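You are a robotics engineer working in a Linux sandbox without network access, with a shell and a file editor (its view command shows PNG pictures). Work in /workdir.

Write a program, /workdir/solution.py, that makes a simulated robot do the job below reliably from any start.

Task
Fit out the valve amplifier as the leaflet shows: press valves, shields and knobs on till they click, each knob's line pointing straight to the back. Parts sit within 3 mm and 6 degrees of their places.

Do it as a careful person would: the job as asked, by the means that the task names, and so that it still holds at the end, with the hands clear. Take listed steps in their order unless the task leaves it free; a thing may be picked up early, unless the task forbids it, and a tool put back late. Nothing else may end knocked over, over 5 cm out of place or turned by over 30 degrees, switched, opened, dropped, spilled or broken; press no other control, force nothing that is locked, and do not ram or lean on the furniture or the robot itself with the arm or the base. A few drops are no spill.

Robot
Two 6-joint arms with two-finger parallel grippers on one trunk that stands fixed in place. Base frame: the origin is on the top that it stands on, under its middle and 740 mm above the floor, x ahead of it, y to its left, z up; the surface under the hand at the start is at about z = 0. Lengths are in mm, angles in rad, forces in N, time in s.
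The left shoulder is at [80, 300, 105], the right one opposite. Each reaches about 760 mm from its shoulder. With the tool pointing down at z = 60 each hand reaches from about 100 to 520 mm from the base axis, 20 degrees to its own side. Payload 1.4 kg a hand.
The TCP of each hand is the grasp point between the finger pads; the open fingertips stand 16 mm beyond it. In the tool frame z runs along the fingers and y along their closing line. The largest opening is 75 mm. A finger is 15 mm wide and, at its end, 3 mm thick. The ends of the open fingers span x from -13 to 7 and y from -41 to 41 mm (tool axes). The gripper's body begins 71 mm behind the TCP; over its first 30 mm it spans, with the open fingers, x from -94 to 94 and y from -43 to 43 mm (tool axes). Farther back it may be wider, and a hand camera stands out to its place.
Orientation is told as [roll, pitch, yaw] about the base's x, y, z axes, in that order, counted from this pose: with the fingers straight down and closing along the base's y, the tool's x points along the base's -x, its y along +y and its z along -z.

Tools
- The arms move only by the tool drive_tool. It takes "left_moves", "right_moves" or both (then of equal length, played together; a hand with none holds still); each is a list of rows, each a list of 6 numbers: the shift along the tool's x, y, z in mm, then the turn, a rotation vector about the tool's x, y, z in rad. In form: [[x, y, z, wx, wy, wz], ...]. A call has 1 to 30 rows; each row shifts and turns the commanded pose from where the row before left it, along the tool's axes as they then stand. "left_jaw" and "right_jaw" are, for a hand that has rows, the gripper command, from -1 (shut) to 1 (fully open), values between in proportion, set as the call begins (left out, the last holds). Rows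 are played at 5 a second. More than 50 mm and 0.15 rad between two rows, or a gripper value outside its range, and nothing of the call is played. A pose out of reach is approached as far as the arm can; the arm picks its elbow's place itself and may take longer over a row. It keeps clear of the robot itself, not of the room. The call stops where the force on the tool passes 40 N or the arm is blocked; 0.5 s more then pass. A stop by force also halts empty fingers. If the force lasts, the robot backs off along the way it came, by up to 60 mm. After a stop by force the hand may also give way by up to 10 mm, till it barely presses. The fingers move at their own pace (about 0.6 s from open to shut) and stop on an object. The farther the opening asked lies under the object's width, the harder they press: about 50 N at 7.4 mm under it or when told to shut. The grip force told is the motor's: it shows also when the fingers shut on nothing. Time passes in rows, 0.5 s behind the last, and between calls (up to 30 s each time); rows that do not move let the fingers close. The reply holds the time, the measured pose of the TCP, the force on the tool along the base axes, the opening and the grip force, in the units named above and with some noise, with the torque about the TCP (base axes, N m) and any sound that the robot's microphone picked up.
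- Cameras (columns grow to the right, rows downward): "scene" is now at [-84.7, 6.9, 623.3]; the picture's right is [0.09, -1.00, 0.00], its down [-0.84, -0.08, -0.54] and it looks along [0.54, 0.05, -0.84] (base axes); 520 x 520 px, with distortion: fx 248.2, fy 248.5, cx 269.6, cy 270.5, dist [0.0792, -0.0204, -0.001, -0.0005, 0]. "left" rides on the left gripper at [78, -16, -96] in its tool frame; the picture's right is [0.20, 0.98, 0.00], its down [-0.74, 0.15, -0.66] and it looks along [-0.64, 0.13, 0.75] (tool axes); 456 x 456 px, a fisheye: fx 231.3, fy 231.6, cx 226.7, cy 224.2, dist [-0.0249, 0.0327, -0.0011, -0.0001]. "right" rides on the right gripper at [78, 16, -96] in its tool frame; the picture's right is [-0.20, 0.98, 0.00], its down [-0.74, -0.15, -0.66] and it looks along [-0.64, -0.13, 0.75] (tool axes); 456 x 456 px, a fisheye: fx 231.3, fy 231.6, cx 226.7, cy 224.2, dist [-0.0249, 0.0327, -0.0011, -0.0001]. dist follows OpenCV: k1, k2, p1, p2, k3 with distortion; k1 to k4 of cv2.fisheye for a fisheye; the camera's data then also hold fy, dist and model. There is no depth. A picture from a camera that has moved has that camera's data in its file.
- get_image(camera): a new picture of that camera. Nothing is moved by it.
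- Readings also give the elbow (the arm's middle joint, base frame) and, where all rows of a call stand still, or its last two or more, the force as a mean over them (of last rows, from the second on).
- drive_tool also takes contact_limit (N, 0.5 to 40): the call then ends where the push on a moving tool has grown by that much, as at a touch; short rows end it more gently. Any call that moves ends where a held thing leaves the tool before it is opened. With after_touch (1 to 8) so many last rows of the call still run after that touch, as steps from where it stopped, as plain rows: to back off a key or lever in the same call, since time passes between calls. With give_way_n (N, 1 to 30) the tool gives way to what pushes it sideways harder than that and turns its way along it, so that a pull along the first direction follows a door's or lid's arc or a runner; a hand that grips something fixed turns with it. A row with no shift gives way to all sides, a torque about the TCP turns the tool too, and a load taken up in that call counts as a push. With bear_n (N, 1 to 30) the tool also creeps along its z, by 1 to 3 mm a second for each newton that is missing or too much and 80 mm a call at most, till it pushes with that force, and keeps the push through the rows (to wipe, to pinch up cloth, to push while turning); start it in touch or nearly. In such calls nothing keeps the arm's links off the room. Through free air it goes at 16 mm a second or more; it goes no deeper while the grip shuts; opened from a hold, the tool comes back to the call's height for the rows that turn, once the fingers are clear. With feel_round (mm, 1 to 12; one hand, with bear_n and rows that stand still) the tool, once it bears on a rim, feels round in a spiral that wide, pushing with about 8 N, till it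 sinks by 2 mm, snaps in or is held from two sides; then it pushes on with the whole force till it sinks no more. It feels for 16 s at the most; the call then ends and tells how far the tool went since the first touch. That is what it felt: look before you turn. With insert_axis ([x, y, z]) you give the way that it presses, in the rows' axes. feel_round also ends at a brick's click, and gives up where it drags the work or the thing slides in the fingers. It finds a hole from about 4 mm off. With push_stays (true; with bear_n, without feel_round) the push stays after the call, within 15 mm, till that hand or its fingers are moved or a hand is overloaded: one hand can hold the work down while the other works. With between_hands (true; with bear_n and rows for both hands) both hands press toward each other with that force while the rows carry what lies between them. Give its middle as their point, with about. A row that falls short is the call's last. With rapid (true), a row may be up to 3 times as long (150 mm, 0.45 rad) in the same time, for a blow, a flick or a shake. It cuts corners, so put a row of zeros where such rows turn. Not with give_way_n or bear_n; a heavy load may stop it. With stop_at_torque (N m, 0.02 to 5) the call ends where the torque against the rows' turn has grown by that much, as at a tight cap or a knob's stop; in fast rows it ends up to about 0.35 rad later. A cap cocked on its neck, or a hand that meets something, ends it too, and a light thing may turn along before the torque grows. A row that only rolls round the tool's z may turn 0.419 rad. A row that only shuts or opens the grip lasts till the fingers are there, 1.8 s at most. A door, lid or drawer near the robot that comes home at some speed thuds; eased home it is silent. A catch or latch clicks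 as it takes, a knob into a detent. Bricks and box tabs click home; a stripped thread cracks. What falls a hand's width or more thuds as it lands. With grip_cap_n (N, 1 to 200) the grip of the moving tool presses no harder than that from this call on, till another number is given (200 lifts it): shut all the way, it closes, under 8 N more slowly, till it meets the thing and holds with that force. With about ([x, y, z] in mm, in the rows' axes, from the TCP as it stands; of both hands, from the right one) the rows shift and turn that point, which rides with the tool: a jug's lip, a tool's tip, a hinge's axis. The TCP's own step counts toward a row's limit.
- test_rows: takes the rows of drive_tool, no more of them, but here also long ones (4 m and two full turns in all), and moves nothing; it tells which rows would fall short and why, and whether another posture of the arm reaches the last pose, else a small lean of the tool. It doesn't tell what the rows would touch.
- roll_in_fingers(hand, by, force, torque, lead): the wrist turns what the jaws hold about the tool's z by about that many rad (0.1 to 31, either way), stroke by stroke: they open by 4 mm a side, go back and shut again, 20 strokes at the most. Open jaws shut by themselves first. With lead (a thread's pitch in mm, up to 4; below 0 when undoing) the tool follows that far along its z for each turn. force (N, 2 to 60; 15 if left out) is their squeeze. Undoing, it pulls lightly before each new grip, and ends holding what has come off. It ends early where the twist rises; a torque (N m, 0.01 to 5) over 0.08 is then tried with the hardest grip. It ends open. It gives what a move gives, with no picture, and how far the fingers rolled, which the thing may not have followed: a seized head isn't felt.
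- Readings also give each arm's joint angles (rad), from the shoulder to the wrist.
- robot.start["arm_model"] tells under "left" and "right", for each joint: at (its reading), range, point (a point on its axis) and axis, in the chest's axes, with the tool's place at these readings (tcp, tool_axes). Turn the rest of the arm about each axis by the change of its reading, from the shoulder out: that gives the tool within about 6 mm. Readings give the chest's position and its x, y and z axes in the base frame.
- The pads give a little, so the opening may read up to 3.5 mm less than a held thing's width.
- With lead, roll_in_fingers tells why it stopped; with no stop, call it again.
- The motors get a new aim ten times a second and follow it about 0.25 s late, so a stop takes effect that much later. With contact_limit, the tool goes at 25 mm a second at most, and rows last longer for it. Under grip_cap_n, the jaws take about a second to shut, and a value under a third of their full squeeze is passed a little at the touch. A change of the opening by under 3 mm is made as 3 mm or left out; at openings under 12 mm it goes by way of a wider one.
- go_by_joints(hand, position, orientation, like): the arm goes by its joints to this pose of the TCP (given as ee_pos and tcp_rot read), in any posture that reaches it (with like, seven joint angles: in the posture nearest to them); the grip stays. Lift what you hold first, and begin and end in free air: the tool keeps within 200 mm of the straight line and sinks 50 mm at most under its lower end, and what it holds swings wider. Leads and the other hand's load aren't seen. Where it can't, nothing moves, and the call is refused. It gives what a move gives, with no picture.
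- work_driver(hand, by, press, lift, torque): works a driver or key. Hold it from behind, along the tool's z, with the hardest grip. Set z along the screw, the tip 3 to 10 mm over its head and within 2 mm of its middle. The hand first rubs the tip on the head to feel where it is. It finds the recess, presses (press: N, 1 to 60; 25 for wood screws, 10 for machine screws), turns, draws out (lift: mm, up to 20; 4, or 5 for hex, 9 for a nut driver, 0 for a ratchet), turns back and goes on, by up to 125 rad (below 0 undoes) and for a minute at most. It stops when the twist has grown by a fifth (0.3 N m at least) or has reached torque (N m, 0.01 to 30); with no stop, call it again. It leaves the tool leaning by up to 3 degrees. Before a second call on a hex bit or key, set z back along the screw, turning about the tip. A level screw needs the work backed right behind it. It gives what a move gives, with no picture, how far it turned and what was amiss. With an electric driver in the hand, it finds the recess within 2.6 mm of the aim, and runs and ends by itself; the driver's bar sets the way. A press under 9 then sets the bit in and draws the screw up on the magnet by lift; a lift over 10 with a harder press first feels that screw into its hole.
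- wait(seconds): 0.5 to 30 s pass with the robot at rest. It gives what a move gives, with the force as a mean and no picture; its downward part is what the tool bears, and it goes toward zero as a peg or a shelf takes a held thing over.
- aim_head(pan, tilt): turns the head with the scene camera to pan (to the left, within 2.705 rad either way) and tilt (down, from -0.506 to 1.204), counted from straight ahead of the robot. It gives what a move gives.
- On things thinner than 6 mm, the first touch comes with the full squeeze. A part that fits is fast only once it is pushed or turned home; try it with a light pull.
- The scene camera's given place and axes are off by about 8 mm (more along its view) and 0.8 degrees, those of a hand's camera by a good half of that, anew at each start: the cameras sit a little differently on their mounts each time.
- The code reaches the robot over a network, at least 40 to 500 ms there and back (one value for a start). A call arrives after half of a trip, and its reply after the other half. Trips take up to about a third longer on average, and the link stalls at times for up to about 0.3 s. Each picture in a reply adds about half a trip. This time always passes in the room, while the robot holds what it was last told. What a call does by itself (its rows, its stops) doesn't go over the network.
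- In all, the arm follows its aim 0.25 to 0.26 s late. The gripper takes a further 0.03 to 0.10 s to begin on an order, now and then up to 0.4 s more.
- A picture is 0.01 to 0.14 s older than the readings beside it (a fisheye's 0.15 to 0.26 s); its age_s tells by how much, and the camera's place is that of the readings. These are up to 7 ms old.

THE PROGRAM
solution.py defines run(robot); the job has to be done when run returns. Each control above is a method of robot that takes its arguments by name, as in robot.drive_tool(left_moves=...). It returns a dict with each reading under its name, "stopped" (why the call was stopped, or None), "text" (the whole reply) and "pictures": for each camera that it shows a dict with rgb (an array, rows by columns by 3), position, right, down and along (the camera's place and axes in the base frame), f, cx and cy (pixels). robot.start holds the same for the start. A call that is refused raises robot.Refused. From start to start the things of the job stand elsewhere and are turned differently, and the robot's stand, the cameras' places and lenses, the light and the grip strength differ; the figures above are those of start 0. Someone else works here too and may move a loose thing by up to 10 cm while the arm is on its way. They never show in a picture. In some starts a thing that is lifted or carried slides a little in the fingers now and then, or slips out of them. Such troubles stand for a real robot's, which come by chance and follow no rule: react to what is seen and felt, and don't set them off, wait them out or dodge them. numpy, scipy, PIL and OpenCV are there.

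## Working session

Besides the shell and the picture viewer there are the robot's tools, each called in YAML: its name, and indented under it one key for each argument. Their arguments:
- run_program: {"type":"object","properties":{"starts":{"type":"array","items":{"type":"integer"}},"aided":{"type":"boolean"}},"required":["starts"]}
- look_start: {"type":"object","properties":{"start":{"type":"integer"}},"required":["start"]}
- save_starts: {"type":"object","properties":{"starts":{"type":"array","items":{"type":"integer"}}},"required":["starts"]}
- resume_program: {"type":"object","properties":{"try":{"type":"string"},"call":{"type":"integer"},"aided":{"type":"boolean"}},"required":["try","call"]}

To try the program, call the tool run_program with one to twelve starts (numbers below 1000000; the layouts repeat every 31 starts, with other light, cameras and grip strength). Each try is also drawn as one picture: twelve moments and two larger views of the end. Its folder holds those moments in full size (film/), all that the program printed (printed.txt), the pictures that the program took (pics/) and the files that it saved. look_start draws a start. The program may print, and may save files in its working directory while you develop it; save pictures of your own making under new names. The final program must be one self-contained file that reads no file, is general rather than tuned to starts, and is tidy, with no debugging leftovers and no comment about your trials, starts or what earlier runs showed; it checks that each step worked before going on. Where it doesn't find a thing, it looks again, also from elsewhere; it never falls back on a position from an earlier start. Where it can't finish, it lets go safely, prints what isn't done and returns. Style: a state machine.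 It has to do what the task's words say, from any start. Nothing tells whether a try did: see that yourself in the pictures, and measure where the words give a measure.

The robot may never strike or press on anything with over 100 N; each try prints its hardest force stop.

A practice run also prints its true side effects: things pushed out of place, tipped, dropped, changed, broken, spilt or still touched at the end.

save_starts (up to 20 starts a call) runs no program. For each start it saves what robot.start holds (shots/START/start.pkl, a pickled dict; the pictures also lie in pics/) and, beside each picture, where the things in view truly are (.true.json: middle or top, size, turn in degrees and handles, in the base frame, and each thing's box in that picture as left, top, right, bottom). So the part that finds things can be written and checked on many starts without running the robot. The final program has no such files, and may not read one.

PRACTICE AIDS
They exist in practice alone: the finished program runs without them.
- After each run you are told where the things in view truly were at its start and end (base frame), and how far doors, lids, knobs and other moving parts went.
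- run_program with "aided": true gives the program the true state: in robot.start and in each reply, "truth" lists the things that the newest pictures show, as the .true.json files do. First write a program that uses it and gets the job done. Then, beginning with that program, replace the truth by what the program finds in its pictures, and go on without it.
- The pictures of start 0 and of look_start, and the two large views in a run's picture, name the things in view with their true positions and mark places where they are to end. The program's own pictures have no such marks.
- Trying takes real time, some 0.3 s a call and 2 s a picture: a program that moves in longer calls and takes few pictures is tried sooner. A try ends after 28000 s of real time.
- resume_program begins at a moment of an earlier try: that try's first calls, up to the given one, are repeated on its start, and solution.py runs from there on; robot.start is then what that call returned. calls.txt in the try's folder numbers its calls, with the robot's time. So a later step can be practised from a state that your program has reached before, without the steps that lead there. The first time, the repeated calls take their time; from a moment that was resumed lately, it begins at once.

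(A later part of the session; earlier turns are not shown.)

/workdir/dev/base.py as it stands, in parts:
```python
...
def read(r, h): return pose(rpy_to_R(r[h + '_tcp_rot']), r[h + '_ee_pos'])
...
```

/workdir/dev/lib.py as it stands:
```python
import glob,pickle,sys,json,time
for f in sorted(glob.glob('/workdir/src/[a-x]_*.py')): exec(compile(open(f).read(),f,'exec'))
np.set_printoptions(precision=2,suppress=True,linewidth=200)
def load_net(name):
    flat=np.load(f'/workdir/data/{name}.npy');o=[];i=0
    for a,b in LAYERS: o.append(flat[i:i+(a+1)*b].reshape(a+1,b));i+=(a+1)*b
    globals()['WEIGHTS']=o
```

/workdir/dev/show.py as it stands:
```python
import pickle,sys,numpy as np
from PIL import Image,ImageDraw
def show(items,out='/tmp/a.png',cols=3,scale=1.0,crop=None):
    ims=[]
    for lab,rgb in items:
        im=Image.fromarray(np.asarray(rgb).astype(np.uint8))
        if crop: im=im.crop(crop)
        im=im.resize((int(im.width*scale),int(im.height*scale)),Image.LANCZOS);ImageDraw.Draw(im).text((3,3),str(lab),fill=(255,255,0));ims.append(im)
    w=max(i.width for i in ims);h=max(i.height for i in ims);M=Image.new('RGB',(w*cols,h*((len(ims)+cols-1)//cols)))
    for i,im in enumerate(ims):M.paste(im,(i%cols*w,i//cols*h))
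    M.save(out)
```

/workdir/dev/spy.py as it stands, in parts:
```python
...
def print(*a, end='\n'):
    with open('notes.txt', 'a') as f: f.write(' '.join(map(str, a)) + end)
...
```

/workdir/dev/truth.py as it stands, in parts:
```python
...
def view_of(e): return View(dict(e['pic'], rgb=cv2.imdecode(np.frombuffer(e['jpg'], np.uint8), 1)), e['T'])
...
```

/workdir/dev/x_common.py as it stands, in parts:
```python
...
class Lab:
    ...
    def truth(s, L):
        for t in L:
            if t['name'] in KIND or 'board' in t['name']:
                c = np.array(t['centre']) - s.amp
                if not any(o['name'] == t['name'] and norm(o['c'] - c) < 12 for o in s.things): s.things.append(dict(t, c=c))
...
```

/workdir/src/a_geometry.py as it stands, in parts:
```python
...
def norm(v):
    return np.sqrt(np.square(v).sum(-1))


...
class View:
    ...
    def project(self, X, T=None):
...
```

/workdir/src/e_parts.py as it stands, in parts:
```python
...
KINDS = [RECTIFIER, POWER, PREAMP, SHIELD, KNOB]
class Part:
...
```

```bash
cd /workdir; cut -c1-260 src/b_amp.py; cat dev/train.py dev/labels0.py dev/lab0.py dev/embed.py
```

```text
# ---------------------------------------------------------------- the amplifier
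# The world frame sits on the table under the middle of the chassis, x towards its back.

DECK = 55.0
LARGE_SOCKETS = [np.array([56.0, y, DECK + 12]) for y in (55, 0, -55)]
SMALL_SOCKETS = [np.array([0.0, y, DECK + 8]) for y in (55, 0, -55)]
SHAFTS = [np.array([-60.0, y, DECK + 16]) for y in (105, 35, -35, -105)]

# The lettering on the deck, one bit a cell, seen from above with the back at the top.
PRINT_CELL, PRINT_CORNER, PRINT_SHAPE = 0.5, np.array([48.0, 170.0]), (290, 680)
PRINT_BITS = (
    'c-rmU&uZgF9Kdm@G8rGts6EvSinWj6WiK|?TE~5j?Hf4cP=~mYf}y%B6}>xgA7NjhAR(xFaIF^z$p{sEizR%BOdU<-Ke0z!Y>?_6y8ONi*_~PT'
    'gJwn!URG<4gCGckAP9o~<JzmQ-OVUoe&I=OMK%3-;{B<q`f8||Rz;Z8_3!bC%GJfmB0u^NJX7y6(X7>wKFlQb=M5@QZPZEL=SQ0f8g#}uyjY{N'
    '#pSKWyX(sqyy)>_foi$YdV;w67?ZON8n<qrcz1K99(laHLsI_bdlRnijkn8>TXYg_mrtg2=oZ*hbA##|w3(vG7M-MMoEvTZgv#}MOg3oJNKyU;'
    'jZ<`h@}qCY!l1Lj<b1vSuzfLed2fSS^NA-RCI3NrvqgP`X|zU(9M0UoUJgpv98aF+Kd9GU6xT-;?UxNIlE9@~RPCEGmHzeXRM2@L+>S6;5-s@V'
    '1wjx5K@bE%5ClOG1VIq=r6(A=oc_dz$0HF%hAu9DbwpG~#_>@_5H=_|9@^zOR2Xf1OSoRS#%bTsM0SbwGM_FQahNOgFKirDlT#{bI#ns9(|M$?'
    'r_(dXh)<C1+LOK&m|{LuzCEP_Y9;D3)l7f3xm1C0B0_D^r#^N3fYLlBA0T`h3<Ha(mZFH)ltpn(ist^z_k*XYo(Bz6)OoP2Fh$!tG~G#2#I;5g'
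    '`Mz%l6E_daB`IoC+oEc$sGiTFSdzNwRodwf*T{uxTXdnQCWBURieB1w;5fG98u?z1MvAVMAEtZCZ&6EKqFR56I(bncMV+C)I;e)oKWxz&#){Gv'
    'oK=RI@AM6^Ik|b#*Qd{WJG53)lrTm6%L~nQpYjx;IhAON>PmY5yW2fw(7v1V=D#`-NK$Qc<PBGqX}mq<7253zeYbBIdC`4^?OLtf?Y{53hT$Cx'
    '?e*Gid7&C9>QGmdkAj}mv4kaA5F8=B_fJF)f}sCNl~R=%ea(GfMj!ZsD8^m(?M;(?nuAOVzU{&lmXTWQs53421`$aO7CmPlyf_;bM%g{BblB%k'
    'npVN(qbiHy4tw2AyC5nwGAQXVqt<m%^b?CBpJimd;GXhf2DL2~t#pc_?9m8L1{I55DY?p^>_b<gSoH54gnduV_t~5O1X=KX41ypCf*=TjAP9mW'
    '2!bF8f*=TjAP9mW2!f!0R^{|kW}?SgWkKJKwP{FAUsuV?M7b=LxUcG5vLB^_J<fc@5xpiF`)HIljp;D5wC$86X&52p-Twbsz|+3(Wl=k%L*^ka'
    'j1^LwTfN=HJ9>+Zo^}9rK1Y2!45SW=N<?Z}yBXXJ?w2UpiwZjW&KqP<=M!N+MQnv$SPcfXm*@|R1L(=wA9tDM_ZwI2hdyC(LFIH$w^OKfeUH%9'
    '^Zw-v=8tEiEb25=gWXdx{tP`|qUu4^i$<A+_->5!m_<9wJ>4xIMb~#r^uY3MZ$9d=GsIo+zcUX>;!1-^udMp+kNEZ&8Q=eE?LYm=$7UAwf0KgS'
    'E{j&vD<y3PeKMW<w>Jl#9i)R-qs%9f(Q$>E?4DL6I-JwpD~cynoGsqoP<=0YRjrOP_o?==)JDubSSpn@GfEiLQp7NR%^g4?2!bH!3-51D_+x+')
# Patches of the print that are matched: x, y, half height, half width.
PATCHES = np.array(
    [(-9.6, y, 8, w) for y, w in ((140, 16), (122, 14), (104, 16))]
    + [(-9.6, y, 6, w) for y, w in ((-104, 16), (-122, 14), (-140, 16))]
    + [(31, y, 5, w) for y, w in ((55, 21), (0, 17), (-55, 17))]
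    + [(-23, y, 5.5, 9) for y in (55, 0, -55)]
    + [(-83.5, y, 6, w) for y, w in ((105, 14), (35, 14), (-35, 19), (-105, 20))]
    + [p for _, y, _ in SHAFTS for p in ((-44.5, y, 5.5, 13), (-61, y + 16, 15, 5.5), (-61, y - 16, 15, 5.5))])


def deck_grid(pad=0):
    x, y = np.meshgrid(*(PRINT_CORNER[i] - PRINT_CELL * np.arange(-pad, PRINT_SHAPE[i] + pad) for i in (0, 1)),
                       indexing='ij')
    return np.stack([x, y, np.full_like(x, DECK)], -1)


def draw_print():
    bits = np.unpackbits(np.frombuffer(zlib.decompress(base64.b85decode(PRINT_BITS)), np.uint8))
    ink, grid = bits.reshape(PRINT_SHAPE).astype(float), deck_grid()
    for shaft in SHAFTS:
        for angle in np.arange(-135, 136, 27) * DEG:
            tick = np.abs((grid - shaft) @ turn(2, angle) - 17.5 * EX) / PRINT_CELL
            ink += np.clip(3.5 - tick[..., 0], 0, 1) * np.clip(1.3 - tick[..., 1], 0, 1)
    return cv2.GaussianBlur(ink.astype(np.float32), (0, 0), 0.8)


PRINT = draw_print()


def peak(scores):
    """The best score of a table and its row and column, to a fraction of a cell."""
    _, best, _, (c, r) = cv2.minMaxLoc(scores)
    if not (0 < r < scores.shape[0] - 1 and 0 < c < scores.shape[1] - 1):
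        return -1.0, np.zeros(2)
    vertex = [0.5 * (a - b) / min(a + b - 2 * best, -1e-9) for a, _, b in (scores[r - 1:r + 2, c], scores[r, c - 1:c + 2])]
    return best, np.array([r, c]) + vertex


def patch_scores(view, T, search):
    """For each patch in a view whose pose is about T: its place, and how well it fits at each shift up to search."""
    pad = int(search / PRINT_CELL)
    seen = sample(view.rgb[..., 1].astype(np.float32), view.project(deck_grid(pad), T), cv2.INTER_CUBIC)
    ink = cv2.GaussianBlur(PRINT, (0, 0), 1.5) if search > 5 else PRINT
    for patch in PATCHES:
        place = np.array([*patch[:2], DECK])
        if view.inside(view.project(place, T), 5):
            (r0, c0), (r1, c1) = (np.round((PRINT_CORNER - patch[:2] + s * patch[2:]) / PRINT_CELL).astype(int)
                                  for s in (-1, 1))
            yield place, cv2.matchTemplate(seen[r0:r1 + 2 * pad, c0:c1 + 2 * pad], ink[r0:r1, c0:c1], cv2.TM_CCOEFF_NORMED)


def match_print(view, T, search):
    """The places on the deck and in the picture of the patches that are found."""
    places, pixels = [], []
    for place, scores in patch_scores(view, T, search):
        score, at = peak(scores)
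        if score > 0.55:
            places.append(place)
            pixels.append(view.project(place - [*(at * PRINT_CELL - search), 0], T))
    return np.reshape(places, (-1, 3)), np.reshape(pixels, (-1, 2))


def print_shift(view, search=60):
    """The shift of a roughly known camera that most patches agree on."""
    votes = np.zeros((int(2 * search / PRINT_CELL) + 1,) * 2, np.float32)
    for _, scores in patch_scores(view, view.T, search):
        votes += cv2.dilate((scores - 0.45).clip(0), np.ones((17, 17)))
    return np.array([*(peak(cv2.GaussianBlur(votes, (0, 0), 4))[1] * PRINT_CELL - search), 0])


def track_print(view, spread):
    """Refines a view's pose, known to the covariance spread, on the print.

    Gives the pose, the number of patches that agree with it and their information matrix."""
    prior, x = np.linalg.cholesky(np.linalg.inv(spread)).T, np.zeros(6)
    doubt = np.sqrt(np.trace(spread[3:, 3:]) + 200 ** 2 * np.trace(spread[:3, :3]))
    if doubt > 5:
        x[3:] = print_shift(view) @ view.T[:3, :3]
    for search, slack in ((14, 4.0), (7, 1.5), (3, 0.5), (2, 0.3))[0 if doubt > 5 else 1 if doubt > 1.5 else 2:]:
        places, pixels = match_print(view, nudged(view.T, x), search)
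        if len(places) < 3:
            return view.T, 0, np.zeros((6, 6))

        def misfit(x):
            return (view.project(places, nudged(view.T, x)) - pixels) / slack

        for _ in range(8):
            error = misfit(x)
            slope = np.stack([(misfit(x + d) - error).ravel() / 1e-5 for d in 1e-5 * np.eye(6)], 1)
            weight = np.repeat(1 / (1 + np.square(error).sum(1) / 2), 2)
            information = slope.T @ (weight[:, None] * slope)
            x = x - np.linalg.solve(information + prior.T @ prior, slope.T @ (weight * error.ravel()) + prior.T @ prior @ x)
    return nudged(view.T, x), int((norm(error) * slack < 0.8).sum()), information


def level_grid(low, high, cell, height):
    x, y = np.meshgrid(*(np.arange(a, b + 1, cell) for a, b in zip(low, high)), indexing='ij')
    return np.stack([x, y, np.full(x.shape, height)], -1)


def best_outline(image, grid, outline, half, yaws):
    """The score and the level pose at which outline(x, y), a table of weights, fits an image on a grid best."""
    cell, found = grid[1, 0, 0] - grid[0, 0, 0], []
    for yaw in yaws * DEG:
        model = outline(*np.moveaxis(level_grid(-half, half, cell, 0) @ turn(2, yaw), -1, 0)[:2]).astype(np.float32)
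        score, at = peak(cv2.matchTemplate(image.astype(np.float32), model, cv2.TM_CCORR))
        found.append((score / model.clip(0).sum(), yaw, *(grid[0, 0, :2] + half + cell * at)))
    score, yaw, x, y = max(found)
    return score, pose(turn(2, yaw), [x, y, 0])


def locate_amplifier(view):
    """The world frame in the base frame, from the red deck in a view of the scene camera, or None."""
    def outline(x, y):
        deck, front = (np.abs(x) < 95) & (np.abs(y) < 170), (x > -135) & (x < -95) & (np.abs(y) < 170)
        return np.where(deck, 1.0 * ((x < 10) | (np.abs(y) < 80)), np.where(front, 0, -1.5))

    grid = level_grid((60, -440), (560, 440), 4.0, DECK)
    r, g, b = np.moveaxis(sample(view.rgb, view.project(grid)).astype(np.float32) + 4, -1, 0)
    redness = np.log(r * b / g ** 2)
    red = (redness > 0.5 * np.percentile(redness, 95)) & (r > 1.3 * g)
    score, world = best_outline(red, grid, outline, np.array([140, 210]), np.arange(-30, 31, 3))
    return world if score > 0.4 else None


# ---------------------------------------------------------------- calibration

class Calibration:
    """Where an arm's hand truly is for given readings; learnt from pictures of the print.

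    Its values: joint offsets, sag per unit of gravity torque, backlash, camera mount and the pose of the base."""
    MEAN = np.concatenate([np.zeros(6), np.array([0, 0.04, 0.04, 0.24, 0.6, 0.16]) * DEG,
                           np.array([0.17, 0.03, 0.03, 0.03, 0.07, 0.07]) * DEG, np.zeros(12)])
    SPREAD = np.concatenate([np.array([0.8, 0.8, 0.8, 2.5, 1.2, 1.5]) * DEG, np.array([0.01, 0.03, 0.04, 0.1, 0.15, 0.1]) * DEG,
                             np.full(6, 0.02 * DEG), [0.5 * DEG] * 3, [4.0] * 3, [0.8 * DEG] * 2, [3 * DEG, 15, 15, 3]])
    NOISE = np.diag(np.square([0.08 * DEG] * 3 + [0.3] * 3))

    def __init__(self, side, base):
        self.nominal_mount, self.nominal_base = camera_mount(side), base
        self.values, self.covariance = self.MEAN.copy(), np.diag(self.SPREAD ** 2)
        self.samples = []

    @property
    def mount(self):
        return nudged(self.nominal_mount, self.values[18:24])

    @property
    def base(self):
        return nudged(self.nominal_base, self.values[24:])

    def joint_error(self, q, slack):
        v = self.values
        return v[:6] + v[6:12] * gravity_torque(links(q)) - v[12:18] * slack

    def frames(self, q, slack=0.0):
        return self.base @ links(q + self.joint_error(q, slack))

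    def readings_for(self, T, slack=0.0):
        true = solve_joints(inv(self.base) @ T)
        return true - self.joint_error(true - self.joint_error(true, slack), slack)

    def camera(self, q, slack):
        """The camera's pose, and how it turns and shifts, in its own axes, with each of the values."""
        frames = self.frames(q, slack)
        T, base, torque = frames[6] @ self.mount, self.base, gravity_torque(links(q))
        by_joints = np.roll(jacobian(frames, T[:3, 3]), 3, 0)
        by_base = np.block([[base[:3, :3], np.zeros((3, 3))],
                            [np.cross(base[:3, :3].T, T[:3, 3] - base[:3, 3]).T, base[:3, :3]]])
        own = np.kron(np.eye(2), T[:3, :3].T)
        return T, np.hstack([own @ by_joints, own @ by_joints * torque, -own @ by_joints * slack, np.eye(6), own @ by_base])

    def learn(self, q, slack, T, information):
        weight = np.linalg.inv(np.linalg.inv(information + 1e-4 * np.eye(6)) + self.NOISE)
        self.samples = self.samples[:20] + self.samples[20:][-40:] + [(q, slack, T, weight)]
        for _ in range(3 if len(self.samples) < 8 else 1):
            normal, pull = np.diag(self.SPREAD ** -2), (self.MEAN - self.values) / self.SPREAD ** 2
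            for k, (q, slack, T, weight) in enumerate(self.samples):
                model, slope = self.camera(q, slack)
                gap = inv(model) @ T
                error = np.concatenate([rotvec(gap[:3, :3]), gap[:3, 3]])
                if 5 < len(self.samples) != k + 1:
                    weight = weight / (1 + error @ weight @ error / 30)
                normal, pull = normal + slope.T @ weight @ slope, pull + slope.T @ weight @ error
            self.covariance = np.linalg.inv(normal)
            self.values = self.values + self.covariance @ pull
import os
os.environ['OPENBLAS_NUM_THREADS']='1'
exec(open('dev/lib.py').read()); exec(open('dev/truth.py').read())
import multiprocessing as mp
cv2.setNumThreads(1)
F=np.float32
def grid(H,W,step,pad=0): return np.stack(np.meshgrid((np.arange(-pad,W//step+pad)+.5)*step-W/2,(np.arange(-pad,H//step+pad)+.5)*step-H/2),-1)
SHAPES=[(128,64),(96,80),(64,96)];GR={s:(grid(*s,4),grid(*s,8,1)) for s in SHAPES}
def crop(e,v,rng,target,up,shape,aug=True):
    H,Wd=shape;CELL,GC=GR[shape];d=target-v.eye;D=norm(d);s=PIXEL*np.exp(rng.normal()*rng.choice([.05,.15])*aug)
    z=d/D;x=unit(np.cross(-up,z));A=np.column_stack([x,np.cross(z,x),z])
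    if aug and rng.random()<.5: A=A*[-1,1,1]
    m=v.project(target+s*GC@A[:,:2].T).astype(F);m=cv2.resize(m,(Wd+16,H+16),interpolation=cv2.INTER_LINEAR)[8:-8,8:-8]
    im=cv2.remap(v.rgb,m,None,cv2.INTER_LINEAR).astype(F);level=e['level']
    if aug:
        if rng.random()<.25: im=cv2.GaussianBlur(im,(0,0),rng.uniform(.4,1.))
        gain=np.exp(rng.normal()*.2);gam=np.exp(rng.normal()*.12)
        im=F(level*gain)*(im/F(level))**F(gam)*np.exp(rng.normal(size=3)*.07).astype(F);level=level*gain*np.exp(rng.normal()*.15)
        if rng.random()<.5: k=np.exp(rng.normal()*.2);im=cv2.transform(im,np.eye(3)*k+(1-k)/3)
        if rng.random()<.35: im+=cv2.resize(rng.standard_normal((H*3//4,Wd*3//4,3),F),(Wd,H))*F(rng.uniform(1,5))
        im=im.clip(0,255)
    cls=np.zeros(CELL.shape[:2],int);w=np.ones(cls.shape,F);off=np.zeros(cls.shape+(2,2),F);depth=np.full(cls.shape,1e9);who=np.full(cls.shape,-1);rng_=np.zeros(cls.shape);wo=np.zeros(cls.shape,F)
    ends=(e['ends']-v.eye)@A;pp=ends[...,:2]/np.maximum(ends[...,2:],1)*D/s
    for n in np.flatnonzero((ends[...,2].min(1)>30)&(np.abs(pp.mean(1))<[Wd/2+80,H/2+80]).all(1)):
        l=e['labs'][n];k=KINDS[l['k']];p=pp[n];z=ends[n,:,2].mean();sc=D/z/s
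        if l['a'] is None: m_=norm(CELL-p[0])<(k.length/2+10)*sc;w[m_]=0;cls[m_]=0;wo[m_]=0;depth[m_]=0;continue
        q=p.mean(0)+(p-p.mean(0))*(1-min(1.2*k.radius/k.length,.5));u=q[1]-q[0];t=((CELL-q[0])@u/(u@u+1e-6)).clip(0,1);dist=norm(CELL-q[0]-t[...,None]*u)/sc
        zz=z-12*(k is SHIELD);inside=(dist<k.radius*.85)&(zz<depth);du=(p[1]-p[0])/(k.length*sc);amiss=abs(du[0]) if du[1]<0 else norm(du)
        if amiss>.62: w[inside]=1;cls[inside]=0;wo[inside]=0;depth[inside]=zz;continue
        w[(dist<k.radius*1.25+1)&(cls==0)]=0;ok=amiss<.36 and .65<sc*PIXEL<1.5 and l['why']!='unlisted'
        cls[inside]=(l['k']+1)*ok;depth[inside]=zz;off[inside]=(p-CELL[inside][:,None]);w[inside]=ok;wo[inside]=ok*l.get('trust',1);who[inside]=n;d0,d1=norm(ends[n]);rng_[inside]=d0+(d1-d0)*t[inside]-.7*k.radius
    if cls.any():
        i,j=np.nonzero(cls);uv=m[i*4+2,j*4+2];out=~v.inside(uv,0);px=(uv/4).astype(int).clip(0,113);dd=rng_[i,j]
        maybe=e['lo'][px[:,1],px[:,0]]<dd/2;sure=(e['hi'][px[:,1],px[:,0]]<dd/2)|out
        w[i[maybe],j[maybe]]=.1;wo[i[maybe],j[maybe]]*=.6;cls[i[sure],j[sure]]=0;wo[i[sure],j[sure]]=0;w[i[sure],j[sure]]=.6
    return np.log(im+F(10))-F(np.log(level+10)),cls,w,off,wo,who,e['noise']/PIXEL
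def prepare(S):
    for e in S:
        v=view_of(e);e['level']=np.exp(np.log(v.rgb[::4,::4]+10.).mean())-10;e['c']=c=np.array([l['c'] for l in e['labs']]).reshape(-1,3)
        e['ends']=np.array([l['c']+np.outer([-.5,.5],(l['a'] if l['a'] is not None else 0*EZ)*KINDS[l['k']].length) for l in e['labs']]).reshape(-1,2,3)
        e['p']=np.array([{'held':5,'lying':4,'stand':1,'unknown':.001,'unlisted':.001}[l['why']] for l in e['labs']])*(norm(c-v.eye)<400)*v.inside(v.project(c),5)*(200/norm(c-v.eye))**1.5 if len(c) else np.zeros(0)
        e['lo']=cv2.erode(e['depth'],np.ones((3,3)));e['hi']=cv2.dilate(e['depth'],np.ones((3,3)))
        if len(c):
            P=e['ends'][:,:1]+(e['ends'][:,1:]-e['ends'][:,:1])*np.linspace(.1,.9,7)[:,None];px=(v.project(P)/4).astype(int).clip(0,113);R=np.array([KINDS[l['k']].radius for l in e['labs']])
            e['vis']=(e['depth'][px[...,1],px[...,0]]>(norm(P-v.eye)-R[:,None])/2).mean(1);e['p']*=.05+e['vis']
        del e['depth']
def batch(S,rng,n):
    while n>0:
        e=S[np.searchsorted(PS,rng.random())];v=view_of(e);p=e['p']
        for _ in range(4):
            up=EZ if rng.random()<.3 else rng.normal(size=3);shape=SHAPES[rng.integers(3)];r=rng.random()
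            if p.sum()>.01 and r<.86:
                l=e['labs'][rng.choice(len(p),p=p/p.sum())];t=l['c'];k=KINDS[l['k']]
                if r<.74 and l['a'] is not None:
                    up=l['a']+rng.normal(size=3)*rng.choice([.05,.17]);seen=norm(np.cross(up,unit(t-v.eye)))*k.length;shape=SHAPES[0 if seen>50 else 1 if rng.random()<.7 else 2]
                    if r<.06: up=-up
                t=t+rng.normal(size=3)*rng.choice([4,8,12])
            else:
                r=v.rays(rng.uniform(50,400,2));t=v.eye+r*np.clip((v.eye[2]-rng.uniform(10,80))/max(-r[2],.01),100,420)
            n-=1;yield crop(e,v,rng,t,up,shape)
def nb(x,step=(1,1)):
    H,W,C=x.shape;a,b=step;p=np.zeros((H+2*a,W+2*b,C),F);p[a:-a,b:-b]=x;s=p.strides
    return np.ndarray((H,W,3,3,C),F,p,0,(s[0],s[1],s[0]*a,s[1]*b,s[2])).reshape(H,W,9*C)
def s2d(x): H,W,C=x.shape;return x.reshape(H//2,2,W//2,2,C).transpose(0,2,1,3,4).reshape(H//2,W//2,4*C)
def d2s(x): H,W,C=x.shape;return x.reshape(H,W,2,2,C//4).transpose(0,2,1,3,4).reshape(2*H,2*W,C//4)
def step(Wt,FL,G,x,cls,w,off,wo,who,noise):
    X={}
    def dense(i,x): X[i]=x.reshape(-1,x.shape[-1]);y=X[i]@Wt[i][1:];y+=Wt[i][0];return y.reshape(*x.shape[:2],-1)
    def back(i,g,need=True):
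        g2=g.reshape(-1,g.shape[-1]);G[i][1:]+=X[i].T@g2;G[i][0]+=ONE[:len(g2)]@g2
        if need: return (g2@Wt[i][1:].T).reshape(*g.shape[:2],-1)
    def act(i,g): g*=(X[i]>0).reshape(g.shape);return g
    def res(i,x,d=(1,1)): return x+dense(i+1,np.maximum(dense(i,nb(x,d)),0))
    def res_back(i,g,d=(1,1)):
        h=act(i+1,back(i+1,g));back(i,h,False);return g+(nb(h,d).reshape(-1,9*h.shape[2])@FL[i]).reshape(g.shape)
    fine=res(2,dense(1,s2d(np.maximum(dense(0,nb(s2d(x))),0))));c=dense(4,s2d(np.maximum(fine,0)))
    for j,d in enumerate(DILATIONS): c=res(5+2*j,c,d)
    j=5+2*len(DILATIONS);y=dense(j+2,np.maximum(res(j,fine+c.repeat(2,0).repeat(2,1)),0))
    g=np.zeros_like(y);z=y[...,:6];p=np.exp(z-z.max(-1,keepdims=True));p/=p.sum(-1,keepdims=True);oh=np.eye(6,dtype=F)[cls];pt=(p*oh).sum(-1)
    g[...,:6]=(p-oh)*(w*(.4+1-pt))[...,None];ce=-(np.log(pt+1e-9)*w).sum();m=(cls>0)&(wo>0);stat=np.zeros(8);stat[0]=ce/100
    if m.any():
        ym=y[m];e=ym[:,6:10]*8-off[m].reshape(-1,4);r=np.sqrt(e*e+.02);ls=ym[:,10:].clip(-2,4);s0=np.exp(ls);s=s0+noise;k=.22*np.sqrt(s)*wo[m][:,None]*(.6 if noise>1.5 else 1)
        ge=e/(r*s)*k;gs=(1/s-r/s**2)*s0*k;wm=who[m];stat[1:3]=np.log(r).mean(1).sum(),len(r)
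        for n in np.unique(wm):
            sel=wm==n
            if sel.sum()<14 or wo[m][sel].mean()<.65*wo[m][sel].max(): continue
            a=1/s0[sel]**2;tot=a.sum(0);a/=tot;E=(a*e[sel]).sum(0);sp=np.sqrt(8/tot)+noise;R=np.sqrt(E*E+(.6*noise)**2);gE=POOL*E/R/np.sqrt(sp)*wo[m][sel].max()*(.4 if noise>1.5 else 1)
            ge[sel]+=gE*a;gs[sel]+=(gE*a*(e[sel]-E)*-2*.3).clip(-.5,.5)
            if noise<.5: stat[3:7]+=np.log(np.abs(E)+.3);stat[7]+=1
        g[m,6:10]=ge*8*.4;g[m,10:]=gs*((ls>-2)|(gs<0))*((ls<4)|(gs>0))
    g=res_back(j,act(j+2,back(j+2,g/100)));gc=g[::2,::2]+g[1::2,::2]+g[::2,1::2]+g[1::2,1::2]
    for j,d in list(enumerate(DILATIONS))[::-1]: gc=res_back(5+2*j,gc,d)
    g=res_back(2,g+d2s(act(4,back(4,gc))));back(0,d2s(act(1,back(1,g))),False);return stat
ONE=np.ones(8192,F);POOL=float(os.environ.get('POOL',4))
def split(flat):
    o=[];i=0
    for a,b in LAYERS: o.append(flat[i:i+(a+1)*b].reshape(a+1,b));i+=(a+1)*b
    return o
SIZE=sum((a+1)*b for a,b in LAYERS)
def grads(flat,out,rng,B):
    Wt=split(flat);out[:]=0;G=split(out);FL={i:np.ascontiguousarray(W[1:].reshape(9,-1,W.shape[1])[::-1].transpose(0,2,1).reshape(9*W.shape[1],-1)) for i,W in enumerate(Wt) if len(W)==289}
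    return np.sum([step(Wt,FL,G,*s) for s in batch(S,rng,B)],0)
def orth(M):
    T=M.shape[0]>M.shape[1];X=(M.T if T else M)/(np.linalg.norm(M)+1e-9)
    for _ in range(5): A=X@X.T;X=3.4445*X+(-4.775*A+2.0315*A@A)@X
    return X.T if T else X
def quantised(flat,levels=LEVELS if 'LEVELS' in globals() else 5.):
    q=flat.copy()
    for i,W in enumerate(split(q)):
        s=W[1:].std()/(levels if len(W)==289 else 4*levels);W[1:]=np.round(W[1:]/s).clip(-127,127)*s
    return q
if __name__=='__main__':
    name,sets,steps,lr=sys.argv[1],sys.argv[2],int(sys.argv[3]),float(sys.argv[4]);B=8
    S=[e for f in sets.split(',') for e in pickle.load(open(f,'rb'))];PS=np.array([e.get('weight',{'cal':.4,'survey':1.5,'inspect':1.5,'held':.6,'watch':.6}.get(e['tag'],1)) for e in S]);PS=np.cumsum(PS/PS.sum());PS[-1]=1;prepare(S)
    sh=[np.frombuffer(mp.RawArray('f',SIZE),F) for _ in range(2)];rng=np.random.default_rng(int(time.time()));flat=np.zeros(SIZE,F)
    for i,W in enumerate(split(flat)): W[1:]=rng.normal(size=W[1:].shape)*np.sqrt(2/len(W))*(.2 if len(W)==33 else 1)
    split(flat)[-1][0,[0,10,11,12,13]]=3,2,2,2,2
    if len(sys.argv)>5: flat=np.load(sys.argv[5])
    a,b=mp.Pipe()
    def work():
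        r=np.random.default_rng(int(time.time())+1)
        while b.recv(): b.send(grads(sh[0],sh[1],r,B))
    mp.get_context('fork').Process(target=work,daemon=True).start()
    g=np.zeros(SIZE,F);m=g.copy();v=g.copy();acc=0;t0=time.time();gn=None
    for it in range(1,steps+1):
        sh[0][:]=flat;a.send(1);st=grads(sh[0],g,rng,B)+a.recv();g+=sh[1];acc=acc+st
        n=np.linalg.norm(g);gn=n if gn is None else .98*gn+.02*min(n,2*gn);g*=min(1,1.5*gn/n)
        rate=lr*min(it/200,1,(steps-it)/(.7*steps)+.005);m=.95*m+.05*g;v=.995*v+.005*g*g;adam=m/(1-.95**it)/(np.sqrt(v/(1-.995**it))+1e-9);nest=.95*m+.05*g
        for i,(W,M,A) in enumerate(zip(split(flat),split(nest),split(adam))):
            if i==len(LAYERS)-1: W-=rate*.15*A
            else: W[0]-=rate*.2*A[0];W[1:]-=rate*(orth(M[1:])+.02*W[1:])
        if it%1000==0 or it==100:
            k=100 if it==100 else 1000;print(it,f'{time.time()-t0:.0f}s ce {acc[0]/k/16:.3f} err {np.exp(acc[1]/acc[2]):.2f} pooled {np.exp(acc[3:7]/max(acc[7],1))-.3}',flush=True);acc=0;np.save(f'data/{name}.npy',flat)
    np.save(f'data/{name}.npy',flat)
exec(open('dev/lib.py').read()); exec(open('dev/truth.py').read())
import os
table=pickle.load(open('data/lying0.tab','rb'));flip={6,7,11,13,15,16,21,22,23,25,26,27,28,30,33,34,36,37};skip={1,8,9}
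out=[];cnt={}
for f in sorted(glob.glob('data/01[89]*.pkl')):
    first=len(out)
    for e in pickle.load(open(f,'rb')):
        labs=[];held=None
        if e['held']:
            k=next(k for k in KINDS if k.name==e['held'][0]);held=Part(k,(e['tool'] if e['cam']==e['held'][2] else e['held'][3])@e['held'][1])
        for t in e['truth']:
            if t['name'] not in NAMES: continue
            k=NAMES[t['name']];c=np.array(t['centre'])-e['amp'];a=None;why='unknown'
            if held and held.kind is k and norm(held.centre-c)<12:
                if abs(held.tilt/DEG-t['tilt'])<1.6 or t['tilt']<=1:
                    a=axis_of(np.arctan2(held.T[1,2],held.T[0,2]),(held.tilt+t['tilt']*DEG)/2 if t['tilt']>1 else t['tilt']*DEG*.5);why='held'
                    c=held.centre.clip(c-.5,c+.5)*.5+c*.5
            elif t['tilt']<=1: a=EZ;why='stand'
            else:
                for n,(g,name,c0,az,tilt) in table.items():
                    if g==os.path.basename(f) and name==t['name'] and norm(c0-c)<5 and abs(tilt-t['tilt'])<3 and n not in skip: a=axis_of(az+np.pi*(n in flip),t['tilt']*DEG);why='lying'
            cnt[why]=cnt.get(why,0)+1;labs.append(dict(k=KINDS.index(k),c=c,a=a,why=why))
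        labs=[l for l in labs if not(l['k']==2 and any(m['k']==3 and norm(m['c']-l['c'])<14 for m in labs))]
        out.append(dict(jpg=e['jpg'],pic=e['pic'],T=e['T'],labs=labs,noise=.3 if e['patches']>=10 else .7 if e['patches']>=5 else 1.6,tag=e['tag'],run=os.path.basename(f),depth=depth_of(e)))
    add_unlisted(out[first:])
print(cnt,len(out));pickle.dump(out,open('data/train0.set','wb'))
exec(open('dev/lib.py').read()); exec(open('dev/truth.py').read())
sys.path.insert(0,'dev')
from show import show
import os
items=[];table={}
for f in sorted(glob.glob('data/01[89]*.pkl')):
    L=[e for e in pickle.load(open(f,'rb')) if e['tag'] in('survey','inspect')];groups=[]
    for e in L:
        v=view_of(e)
        for t in e['truth']:
            if t['name'] in NAMES and t['tilt']>60:
                c=np.array(t['centre'])-e['amp']
                g=next((g for g in groups if g['name']==t['name'] and norm(g['c']-c)<10),None)
                if g is None: g=dict(name=t['name'],c=c,obs=[],t=t);groups.append(g)
                if norm(c-v.eye)<290 and v.inside(v.project(c),25): g['obs'].append((v,c,t))
    for g in groups:
        k=NAMES[g['name']];az=np.arange(0,360,2)*DEG;A=axis_of(az,g['t']['tilt']*DEG);S=np.zeros(len(az))
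        if len(g['obs'])<2: continue
        for v,c,t in g['obs']:
            im=np.log(cv2.GaussianBlur(v.rgb.astype('f'),(0,0),.8)+10);n=unit(np.cross(A,c-v.eye))
            P=c+A[:,None,None]*np.linspace(-.36,.36,16)[:,None,None]*k.length+n[:,None,None]*np.arange(-k.radius-2,k.radius+2.1,1)[:,None]
            I=sample(im,v.project(P));d=np.diff(I,axis=2);S+=np.sqrt(np.square(d.mean(1)).sum(-1)).sum(1)-.5*np.sqrt(d.var(1).sum(-1)).sum(1)
        i=S.argmax();a=A[i];row=[];sc=[]
        for s in(-1,1):
            v,c,t=max(g['obs'],key=lambda o:unit(o[0].eye-o[1])@a*s-norm(o[0].eye-o[1])/600)
            F=frame_along(unit(c-v.eye),a);u,w=np.meshgrid(np.arange(-45,45,1.),np.arange(-22,22,1.));row.append(sample(v.rgb,v.project(c+u[...,None]*F[:,0]+w[...,None]*F[:,1])))
        im=(255*(np.vstack(row)/255)**.75).astype(np.uint8);n=len(items);items.append((f"{n} t{g['t']['tilt']} {int(wrap(2*(az[i]-g['t']['yaw']*DEG-np.pi/2))/2/DEG)}",im));table[n]=(os.path.basename(f),g['name'],g['c'],az[i],g['t']['tilt'])
pickle.dump(table,open('data/lying0.tab','wb'));show(items,'/tmp/a.png',cols=10,scale=1.6)
exec(open('dev/lib.py').read());load_net(sys.argv[1]);levels=float(sys.argv[2]);Q=[];scales=[]
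for W in WEIGHTS:
    s=float(f'{max(W[1:].std()/(levels if len(W)==289 else 4*levels),np.abs(W).max()/127):.3g}');scales.append(s);Q.append(np.round(W/s).clip(-127,127).astype(np.int8).ravel())
c=zlib.compressobj(9,zlib.DEFLATED,15,9,zlib.Z_HUFFMAN_ONLY);t=base64.b85encode(c.compress(np.concatenate(Q).tobytes())+c.flush()).decode()
open('src/w_weights.py','w').write('''

# ---------------------------------------------------------------- the network's weights

def unpack_weights(scales, text):
    """A matrix for each layer, with the biases in its first row; they are kept as whole multiples of its scale."""
    numbers = np.frombuffer(zlib.decompress(base64.b85decode(text)), np.int8).astype(np.float32)
    pieces = np.split(numbers, np.cumsum([(inputs + 1) * outputs for inputs, outputs in LAYERS]))
    return [scale * piece.reshape(-1, outputs) for scale, piece, (_, outputs) in zip(scales, pieces, LAYERS)]


WEIGHTS = unpack_weights(
    ['''+', '.join(map(str,scales[:len(scales)//2]))+',\n     '+', '.join(map(str,scales[len(scales)//2:]))+'],\n'+'\n'.join(f"    '{t[i:i+124]}'" for i in range(0,len(t),124))+')\n');print(len(t))
```

```bash
cd /workdir; ls -la runs/020_start41 runs/020_start44; du -sh runs/020_start4*; head -c 5000 runs/020_start44/notes.txt; tail -5 runs/020_start41/calls.txt; cat runs/020_start41/printed.txt; nproc; lscpu | grep -E "Model name|Flags" | cut -c1-1500; which gcc cc g++ clang tcc as ld rustc go; python3 -V; python3 -c "import numpy, cv2, scipy; print(numpy.__version__, cv2.__version__, scipy.__version__)"
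```

```text
runs/020_start41:
total 10580
drwxr-xr-x  4 agent agent    4096 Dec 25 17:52 .
drwxr-xr-x 36 agent agent    4096 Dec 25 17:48 ..
-rw-r--r--  1 agent agent    6220 Jan  1  1970 calls.txt
drwxr-xr-x  2 agent agent    4096 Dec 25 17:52 film
-rw-r--r--  1 agent agent 1213886 Jan  1  1970 film.png
-rw-r--r--  1 agent agent 9435612 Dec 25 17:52 log.pkl
drwxr-xr-x  2 agent agent    4096 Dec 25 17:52 pics
-rw-r--r--  1 agent agent       0 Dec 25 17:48 printed.txt
-rw-r--r--  1 agent agent  152491 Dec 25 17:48 solution.py

runs/020_start44:
total 196588
drwxr-xr-x  4 agent agent      4096 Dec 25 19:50 .
drwxr-xr-x 36 agent agent      4096 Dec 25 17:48 ..
-rw-r--r--  1 agent agent    187313 Jan  1  1970 calls.txt
drwxr-xr-x  2 agent agent      4096 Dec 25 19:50 film
-rw-r--r--  1 agent agent   1149292 Jan  1  1970 film.png
-rw-r--r--  1 agent agent 199611234 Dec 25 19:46 log.pkl
-rw-r--r--  1 agent agent     25010 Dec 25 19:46 notes.txt
drwxr-xr-x  2 agent agent    143360 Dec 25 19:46 pics
-rw-r--r--  1 agent agent         0 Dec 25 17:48 printed.txt
-rw-r--r--  1 agent agent    152491 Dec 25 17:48 solution.py
43M	runs/020_start41
847M	runs/020_start44

SURVEY t=533 found 13 lacking [0, 0, 0, 0, 0] []
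563 rectif [ 35. 353.  54.] err [ 0.9  1.1 -1.5] t0/0 l6@15 seat w34  (shift 5 lift) (shift 5 align) | al [ 1.1 -2.3 -1. ] t1/2 SNAP 22 => [ 0. -1.  0.] t0/1the power valve is gone from its place

678 power  [ 39. 228.  52.] err [ 0.6  0.5 -1.5] t0/0
SURVEY t=711 found 12 lacking [0, 0, 0, 0, 0] []
729 power  [ 39. 229.  52.] err [ 1.1  0.6 -1.5] t0/0 l6@15 seat w28  | al [-0.   2.1  0.4] t2/2 SNAP 22 => [0. 0. 0.] t0/1
831 power  [ 35. 291.  52.] err [-0.6  0.8 -1.5] t0/0 l6@15 seat w28  (shift 5 lift) (shift 5 align) | al [ 0.2 -0.2  0. ] t2/5 RETRY | al [ 0.1  0.3 -0.7] t1/5 SNAP 22 => [ 1. -2.  0.] t0/4
956 preamp [-32. 227.  38.] err [ 0.   1.4 -1. ] t0/0 l6@15 seat w20  | al [ 1.4  0.1 -0.9] t1/4 SNAP 16 => [1. 0. 0.] t0/2
1066 preamp [-34. 289.  38.] err [-1.3  1.1 -1. ] t0/0 l5@23 seat w20  (shift 6 lift) (shift 4 align) | al [2.3 0.8 1. ] t1/11 RETRY | al [2.6 0.5 0.2] t0/11 (shift 4 press) (shift 4 retry) RETRY | al [ 2.9  1.  -0.7] t1/8 SNAP 16 => [ 2. -1. -1.] t0/6
1244 preamp [-147.  349.   11.] err [-0.7  0.6  0.5] t90/91 l11@60 seat w20  | al [-0.8 -0.4 -0.9] t2/2 (shift 5 press) SNAP 16 => [0. 0. 0.] t0/1
1346 shield [  40. -357.   40.] err [-2.1  0.5  0. ] t0/0 r8@30 seat w27  (shift 5 align) | al [-0.3  0.5 -1.6] t3/3 LEFT [-0.8  1.1 -0.9] t4/3
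1536 shield [ 2. 56. 95.] err [-0.7  0.4  3. ] t3/2 l8@-7 seat (shift 5 pick) w27  (shift 4 align) | al [-0.2  0.5 -0.4] t3/7 (shift 16 retry) RETRY
  !! align t=1703.8 left q [-0.68, 0.01, 0.26, 1.34, -0.4, 2.03] F [-2.8, 4.0, -0.3] f 34 | left hand out of reach, approached as far as the arm can: row 14 (row 14: joint 6 at its end (1 is at the shoulder); short by 3.0 mm and 0.017 rad) / left joints allow a turn about the tool's z of: [0.0, -4.363] / heard: pop
Setback in align: the left arm was stopped: out of reach

  !! lift t=1708.0 left q [-0.69, 0.03, 0.17, 1.41, -0.6, 2.05] F [-3.8, 2.4, -2.3] f 34 | left hand out of reach, approached as far as the arm can: row 6 (row 6: joint 6 at its end (1 is at the shoulder); short by 4.0 mm and 0.017 rad) / left joints allow a turn about the tool's z of: [0.0, -4.363]
Setback in lift: the left arm was stopped: out of reach

  !! lift t=1712.5 left q [-0.69, 0.05, 0.03, 1.53, -0.71, 2.05] F [-4.1, 2.5, -3.3] f 34 | left hand out of reach, approached as far as the arm can: row 8 (row 8: joint 4, 6 at its end (1 is at the shoulder); short by 4.0 mm and 0.0 rad) / left joints allow a turn about the tool's z of: [0.0, -0.698]
Setback in lift: the left arm was stopped: out of reach

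  !! lift t=1715.7 left q [-0.69, 0.05, 0.03, 1.52, -0.81, 2.05] F [-3.1, 2.7, -3.8] f 34 | left hand out of reach, approached as far as the arm can: row 1 (row 1: joint 4, 6 at its end (1 is at the shoulder); short by 4.0 mm and 0.0 rad) / left joints allow a turn about the tool's z of: [0.0, -0.698]
Setback in lift: the left arm was stopped: out of reach

  !! lift t=1718.8 left q [-0.69, 0.05, 0.01, 1.53, -0.91, 2.06] F [-3.3, 2.0, -3.6] f 34 | left hand out of reach, approached as far as the arm can: row 1 (row 1: joint 4, 6 at its end (1 is at the shoulder); short by 5.0 mm and 0.0 rad) / left joints allow a turn about the tool's z of: [0.0, -0.698]
Setback in lift: the left arm was stopped: out of reach

  !! lift t=1722.0 left q [-0.7, 0.05, -0.01, 1.54, -1.0, 2.06] F [-3.4, 1.9, -3.2] f 34 | left hand out of reach, approached as far as the arm can: row 1 (row 1: joint 4, 6 at its end (1 is at the shoulder); short by 4.0 mm and 0.017 rad) / left joints allow a turn about the tool's z of: [0.0, -0.698]
Setback in lift: the left arm was stopped: out of reach

  !! lift t=1725.1 left q [-0.7, 0.05, -0.01, 1.54, -1.11, 2.06] F [-1.8, 1.5, -1.7] f 34 | left hand out of reach, approached as far as the arm can: row 1 (row 1: joint 4, 6 at its end (1 is at the shoulder); short by 4.0 mm and 0.017 rad) / left joints allow a turn about the tool's z of: [0.0, -0.873]
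Setback in lift: the left arm was stopped: out of reach

  !! recover t=1729.2 left q [-0.7, 0.05, -0.03, 1.52, -1.22, 2.05] F [-3.1, 1.2, -3.1] f 34 | left hand out of reach, approached as far as the arm can: row 2 (row 2: joint 4, 6 at its end (1 is at the shoulder); short by 5.0 mm and 0.017 rad) / left joints allow a turn about the tool's z of: [0.0, -0.873]
Setback in recover: the left arm was stopped: out of reach

1761 shield [  41. -294.   40.] err [-0.5  0.7  0. ] t0/0 r8@30 seat w27  (shift 5 lift) (shift 9 align) | al [-0.6  0.7  0.2] t3/2
  !! press t=1879.8 right q [1.15, 0.45, -0.24, 0.93, -0.39, 0.76] F [1.9, -0.2, 3.8] f 34 | right joints allow a turn about the tool's z of: [1.222, -1.222] / stops so far: 1 / stopped in row 5 (right hand): the arm was blocked; the commanded pose is now the measured one
 RETRY (shift 4 align) | al [-1.9 -1.1 -0.7] t2/1
  !! press t=1965.7 right q [1.13, 0.47, -0.25, 0.92, -0.38, 0.75] F [0.8, 0.9, 5.4] f 31 | right joints allow a turn about the tool's z of: [1.222, -1.222] / 281 540.8 s drive_tool
282 540.9 s get_image
283 541.1 s test_rows
284 545.1 s drive_tool
285 545.2 s get_image
2
Python 3.13.15
2.3.5 4.12.0 1.16.1bash: lscpu: command not found
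which: no gcc in (/usr/local/sbin:/usr/local/bin:/usr/sbin:/usr/bin:/sbin:/bin)
which: no cc in (/usr/local/sbin:/usr/local/bin:/usr/sbin:/usr/bin:/sbin:/bin)
which: no g++ in (/usr/local/sbin:/usr/local/bin:/usr/sbin:/usr/bin:/sbin:/bin)
which: no clang in (/usr/local/sbin:/usr/local/bin:/usr/sbin:/usr/bin:/sbin:/bin)
which: no tcc in (/usr/local/sbin:/usr/local/bin:/usr/sbin:/usr/bin:/sbin:/bin)
which: no as in (/usr/local/sbin:/usr/local/bin:/usr/sbin:/usr/bin:/sbin:/bin)
which: no ld in (/usr/local/sbin:/usr/local/bin:/usr/sbin:/usr/bin:/sbin:/bin)
which: no rustc in (/usr/local/sbin:/usr/local/bin:/usr/sbin:/usr/bin:/sbin:/bin)
which: no go in (/usr/local/sbin:/usr/local/bin:/usr/sbin:/usr/bin:/sbin:/bin)
```

View /workdir/runs/020_start44/film.png

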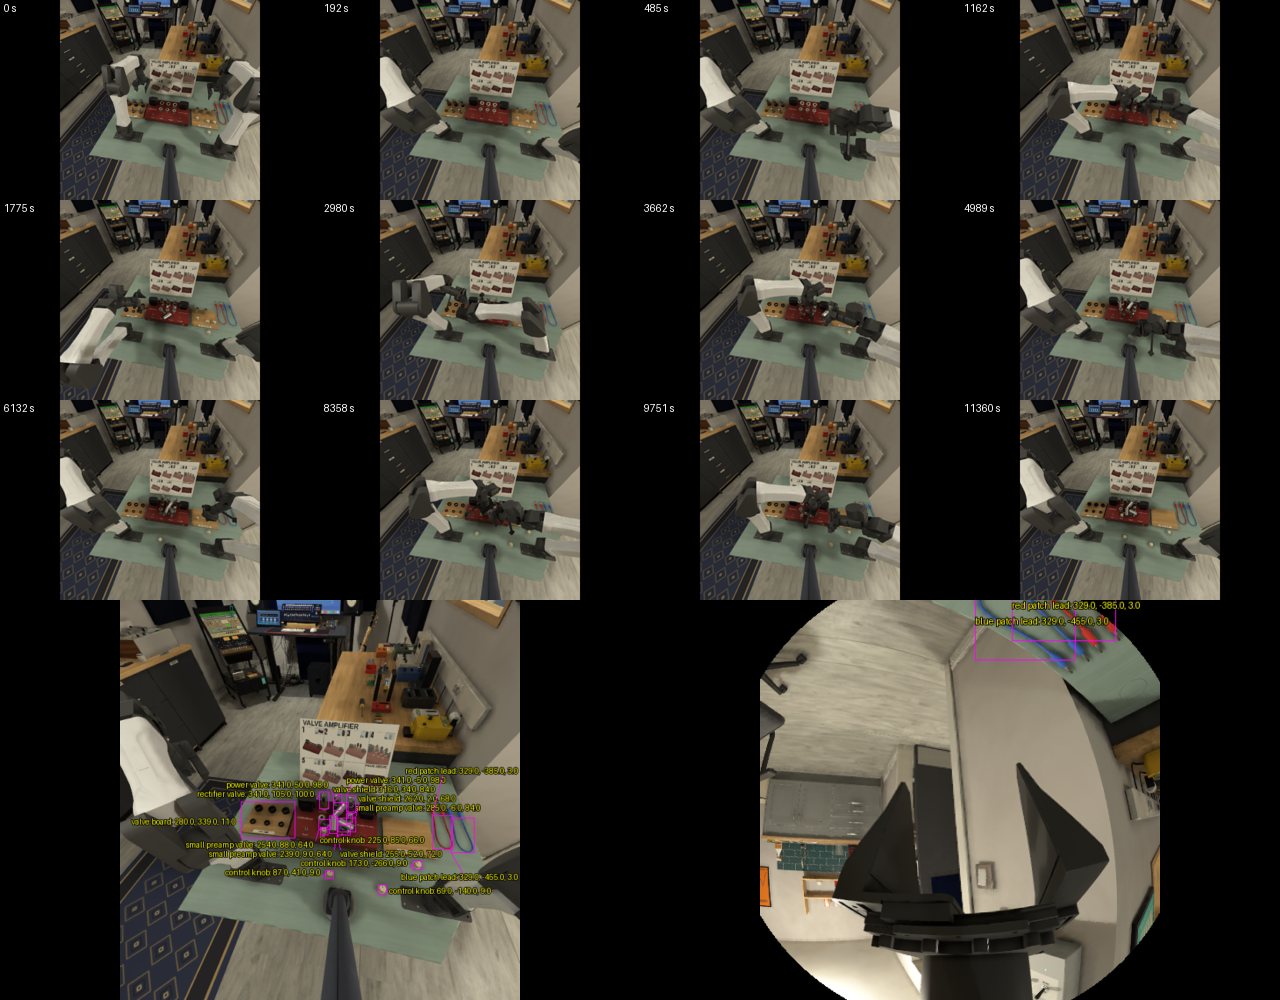

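```bash
cd /workdir; cat > dev/v_al.py <<'E'
exec(open('dev/lib.py').read()); exec(open('dev/truth.py').read())
sys.path.insert(0,'dev')
from show import show
L=pickle.load(open(sys.argv[1],'rb'));items=[];seen={}
for i,e in enumerate(L):
    if e['tag']=='align' and e['held']:
        key=(e['held'][0],e['cam']==e['held'][2])
        if e['time']-seen.get(key,-999)<float(sys.argv[2]): continue
        seen[key]=e['time'];v=view_of(e);k=next(k for k in KINDS if k.name==e['held'][0]);p=Part(k,e['held'][3]@e['held'][1])
        uv=v.project(p.centre).round().astype(int).clip(80,376);im=v.rgb[uv[1]-80:uv[1]+80,uv[0]-80:uv[0]+80]
        items.append((f"{i} {e['cam'][0]} d{norm(v.eye-p.centre):.0f} p{e['patches']}",(255*(im/255)**.8)))
show(items[:24],'/tmp/a.png',cols=6,scale=1.6)
E
python3 dev/v_al.py data/020_start44.pkl 200
```

```text
(no output)
```

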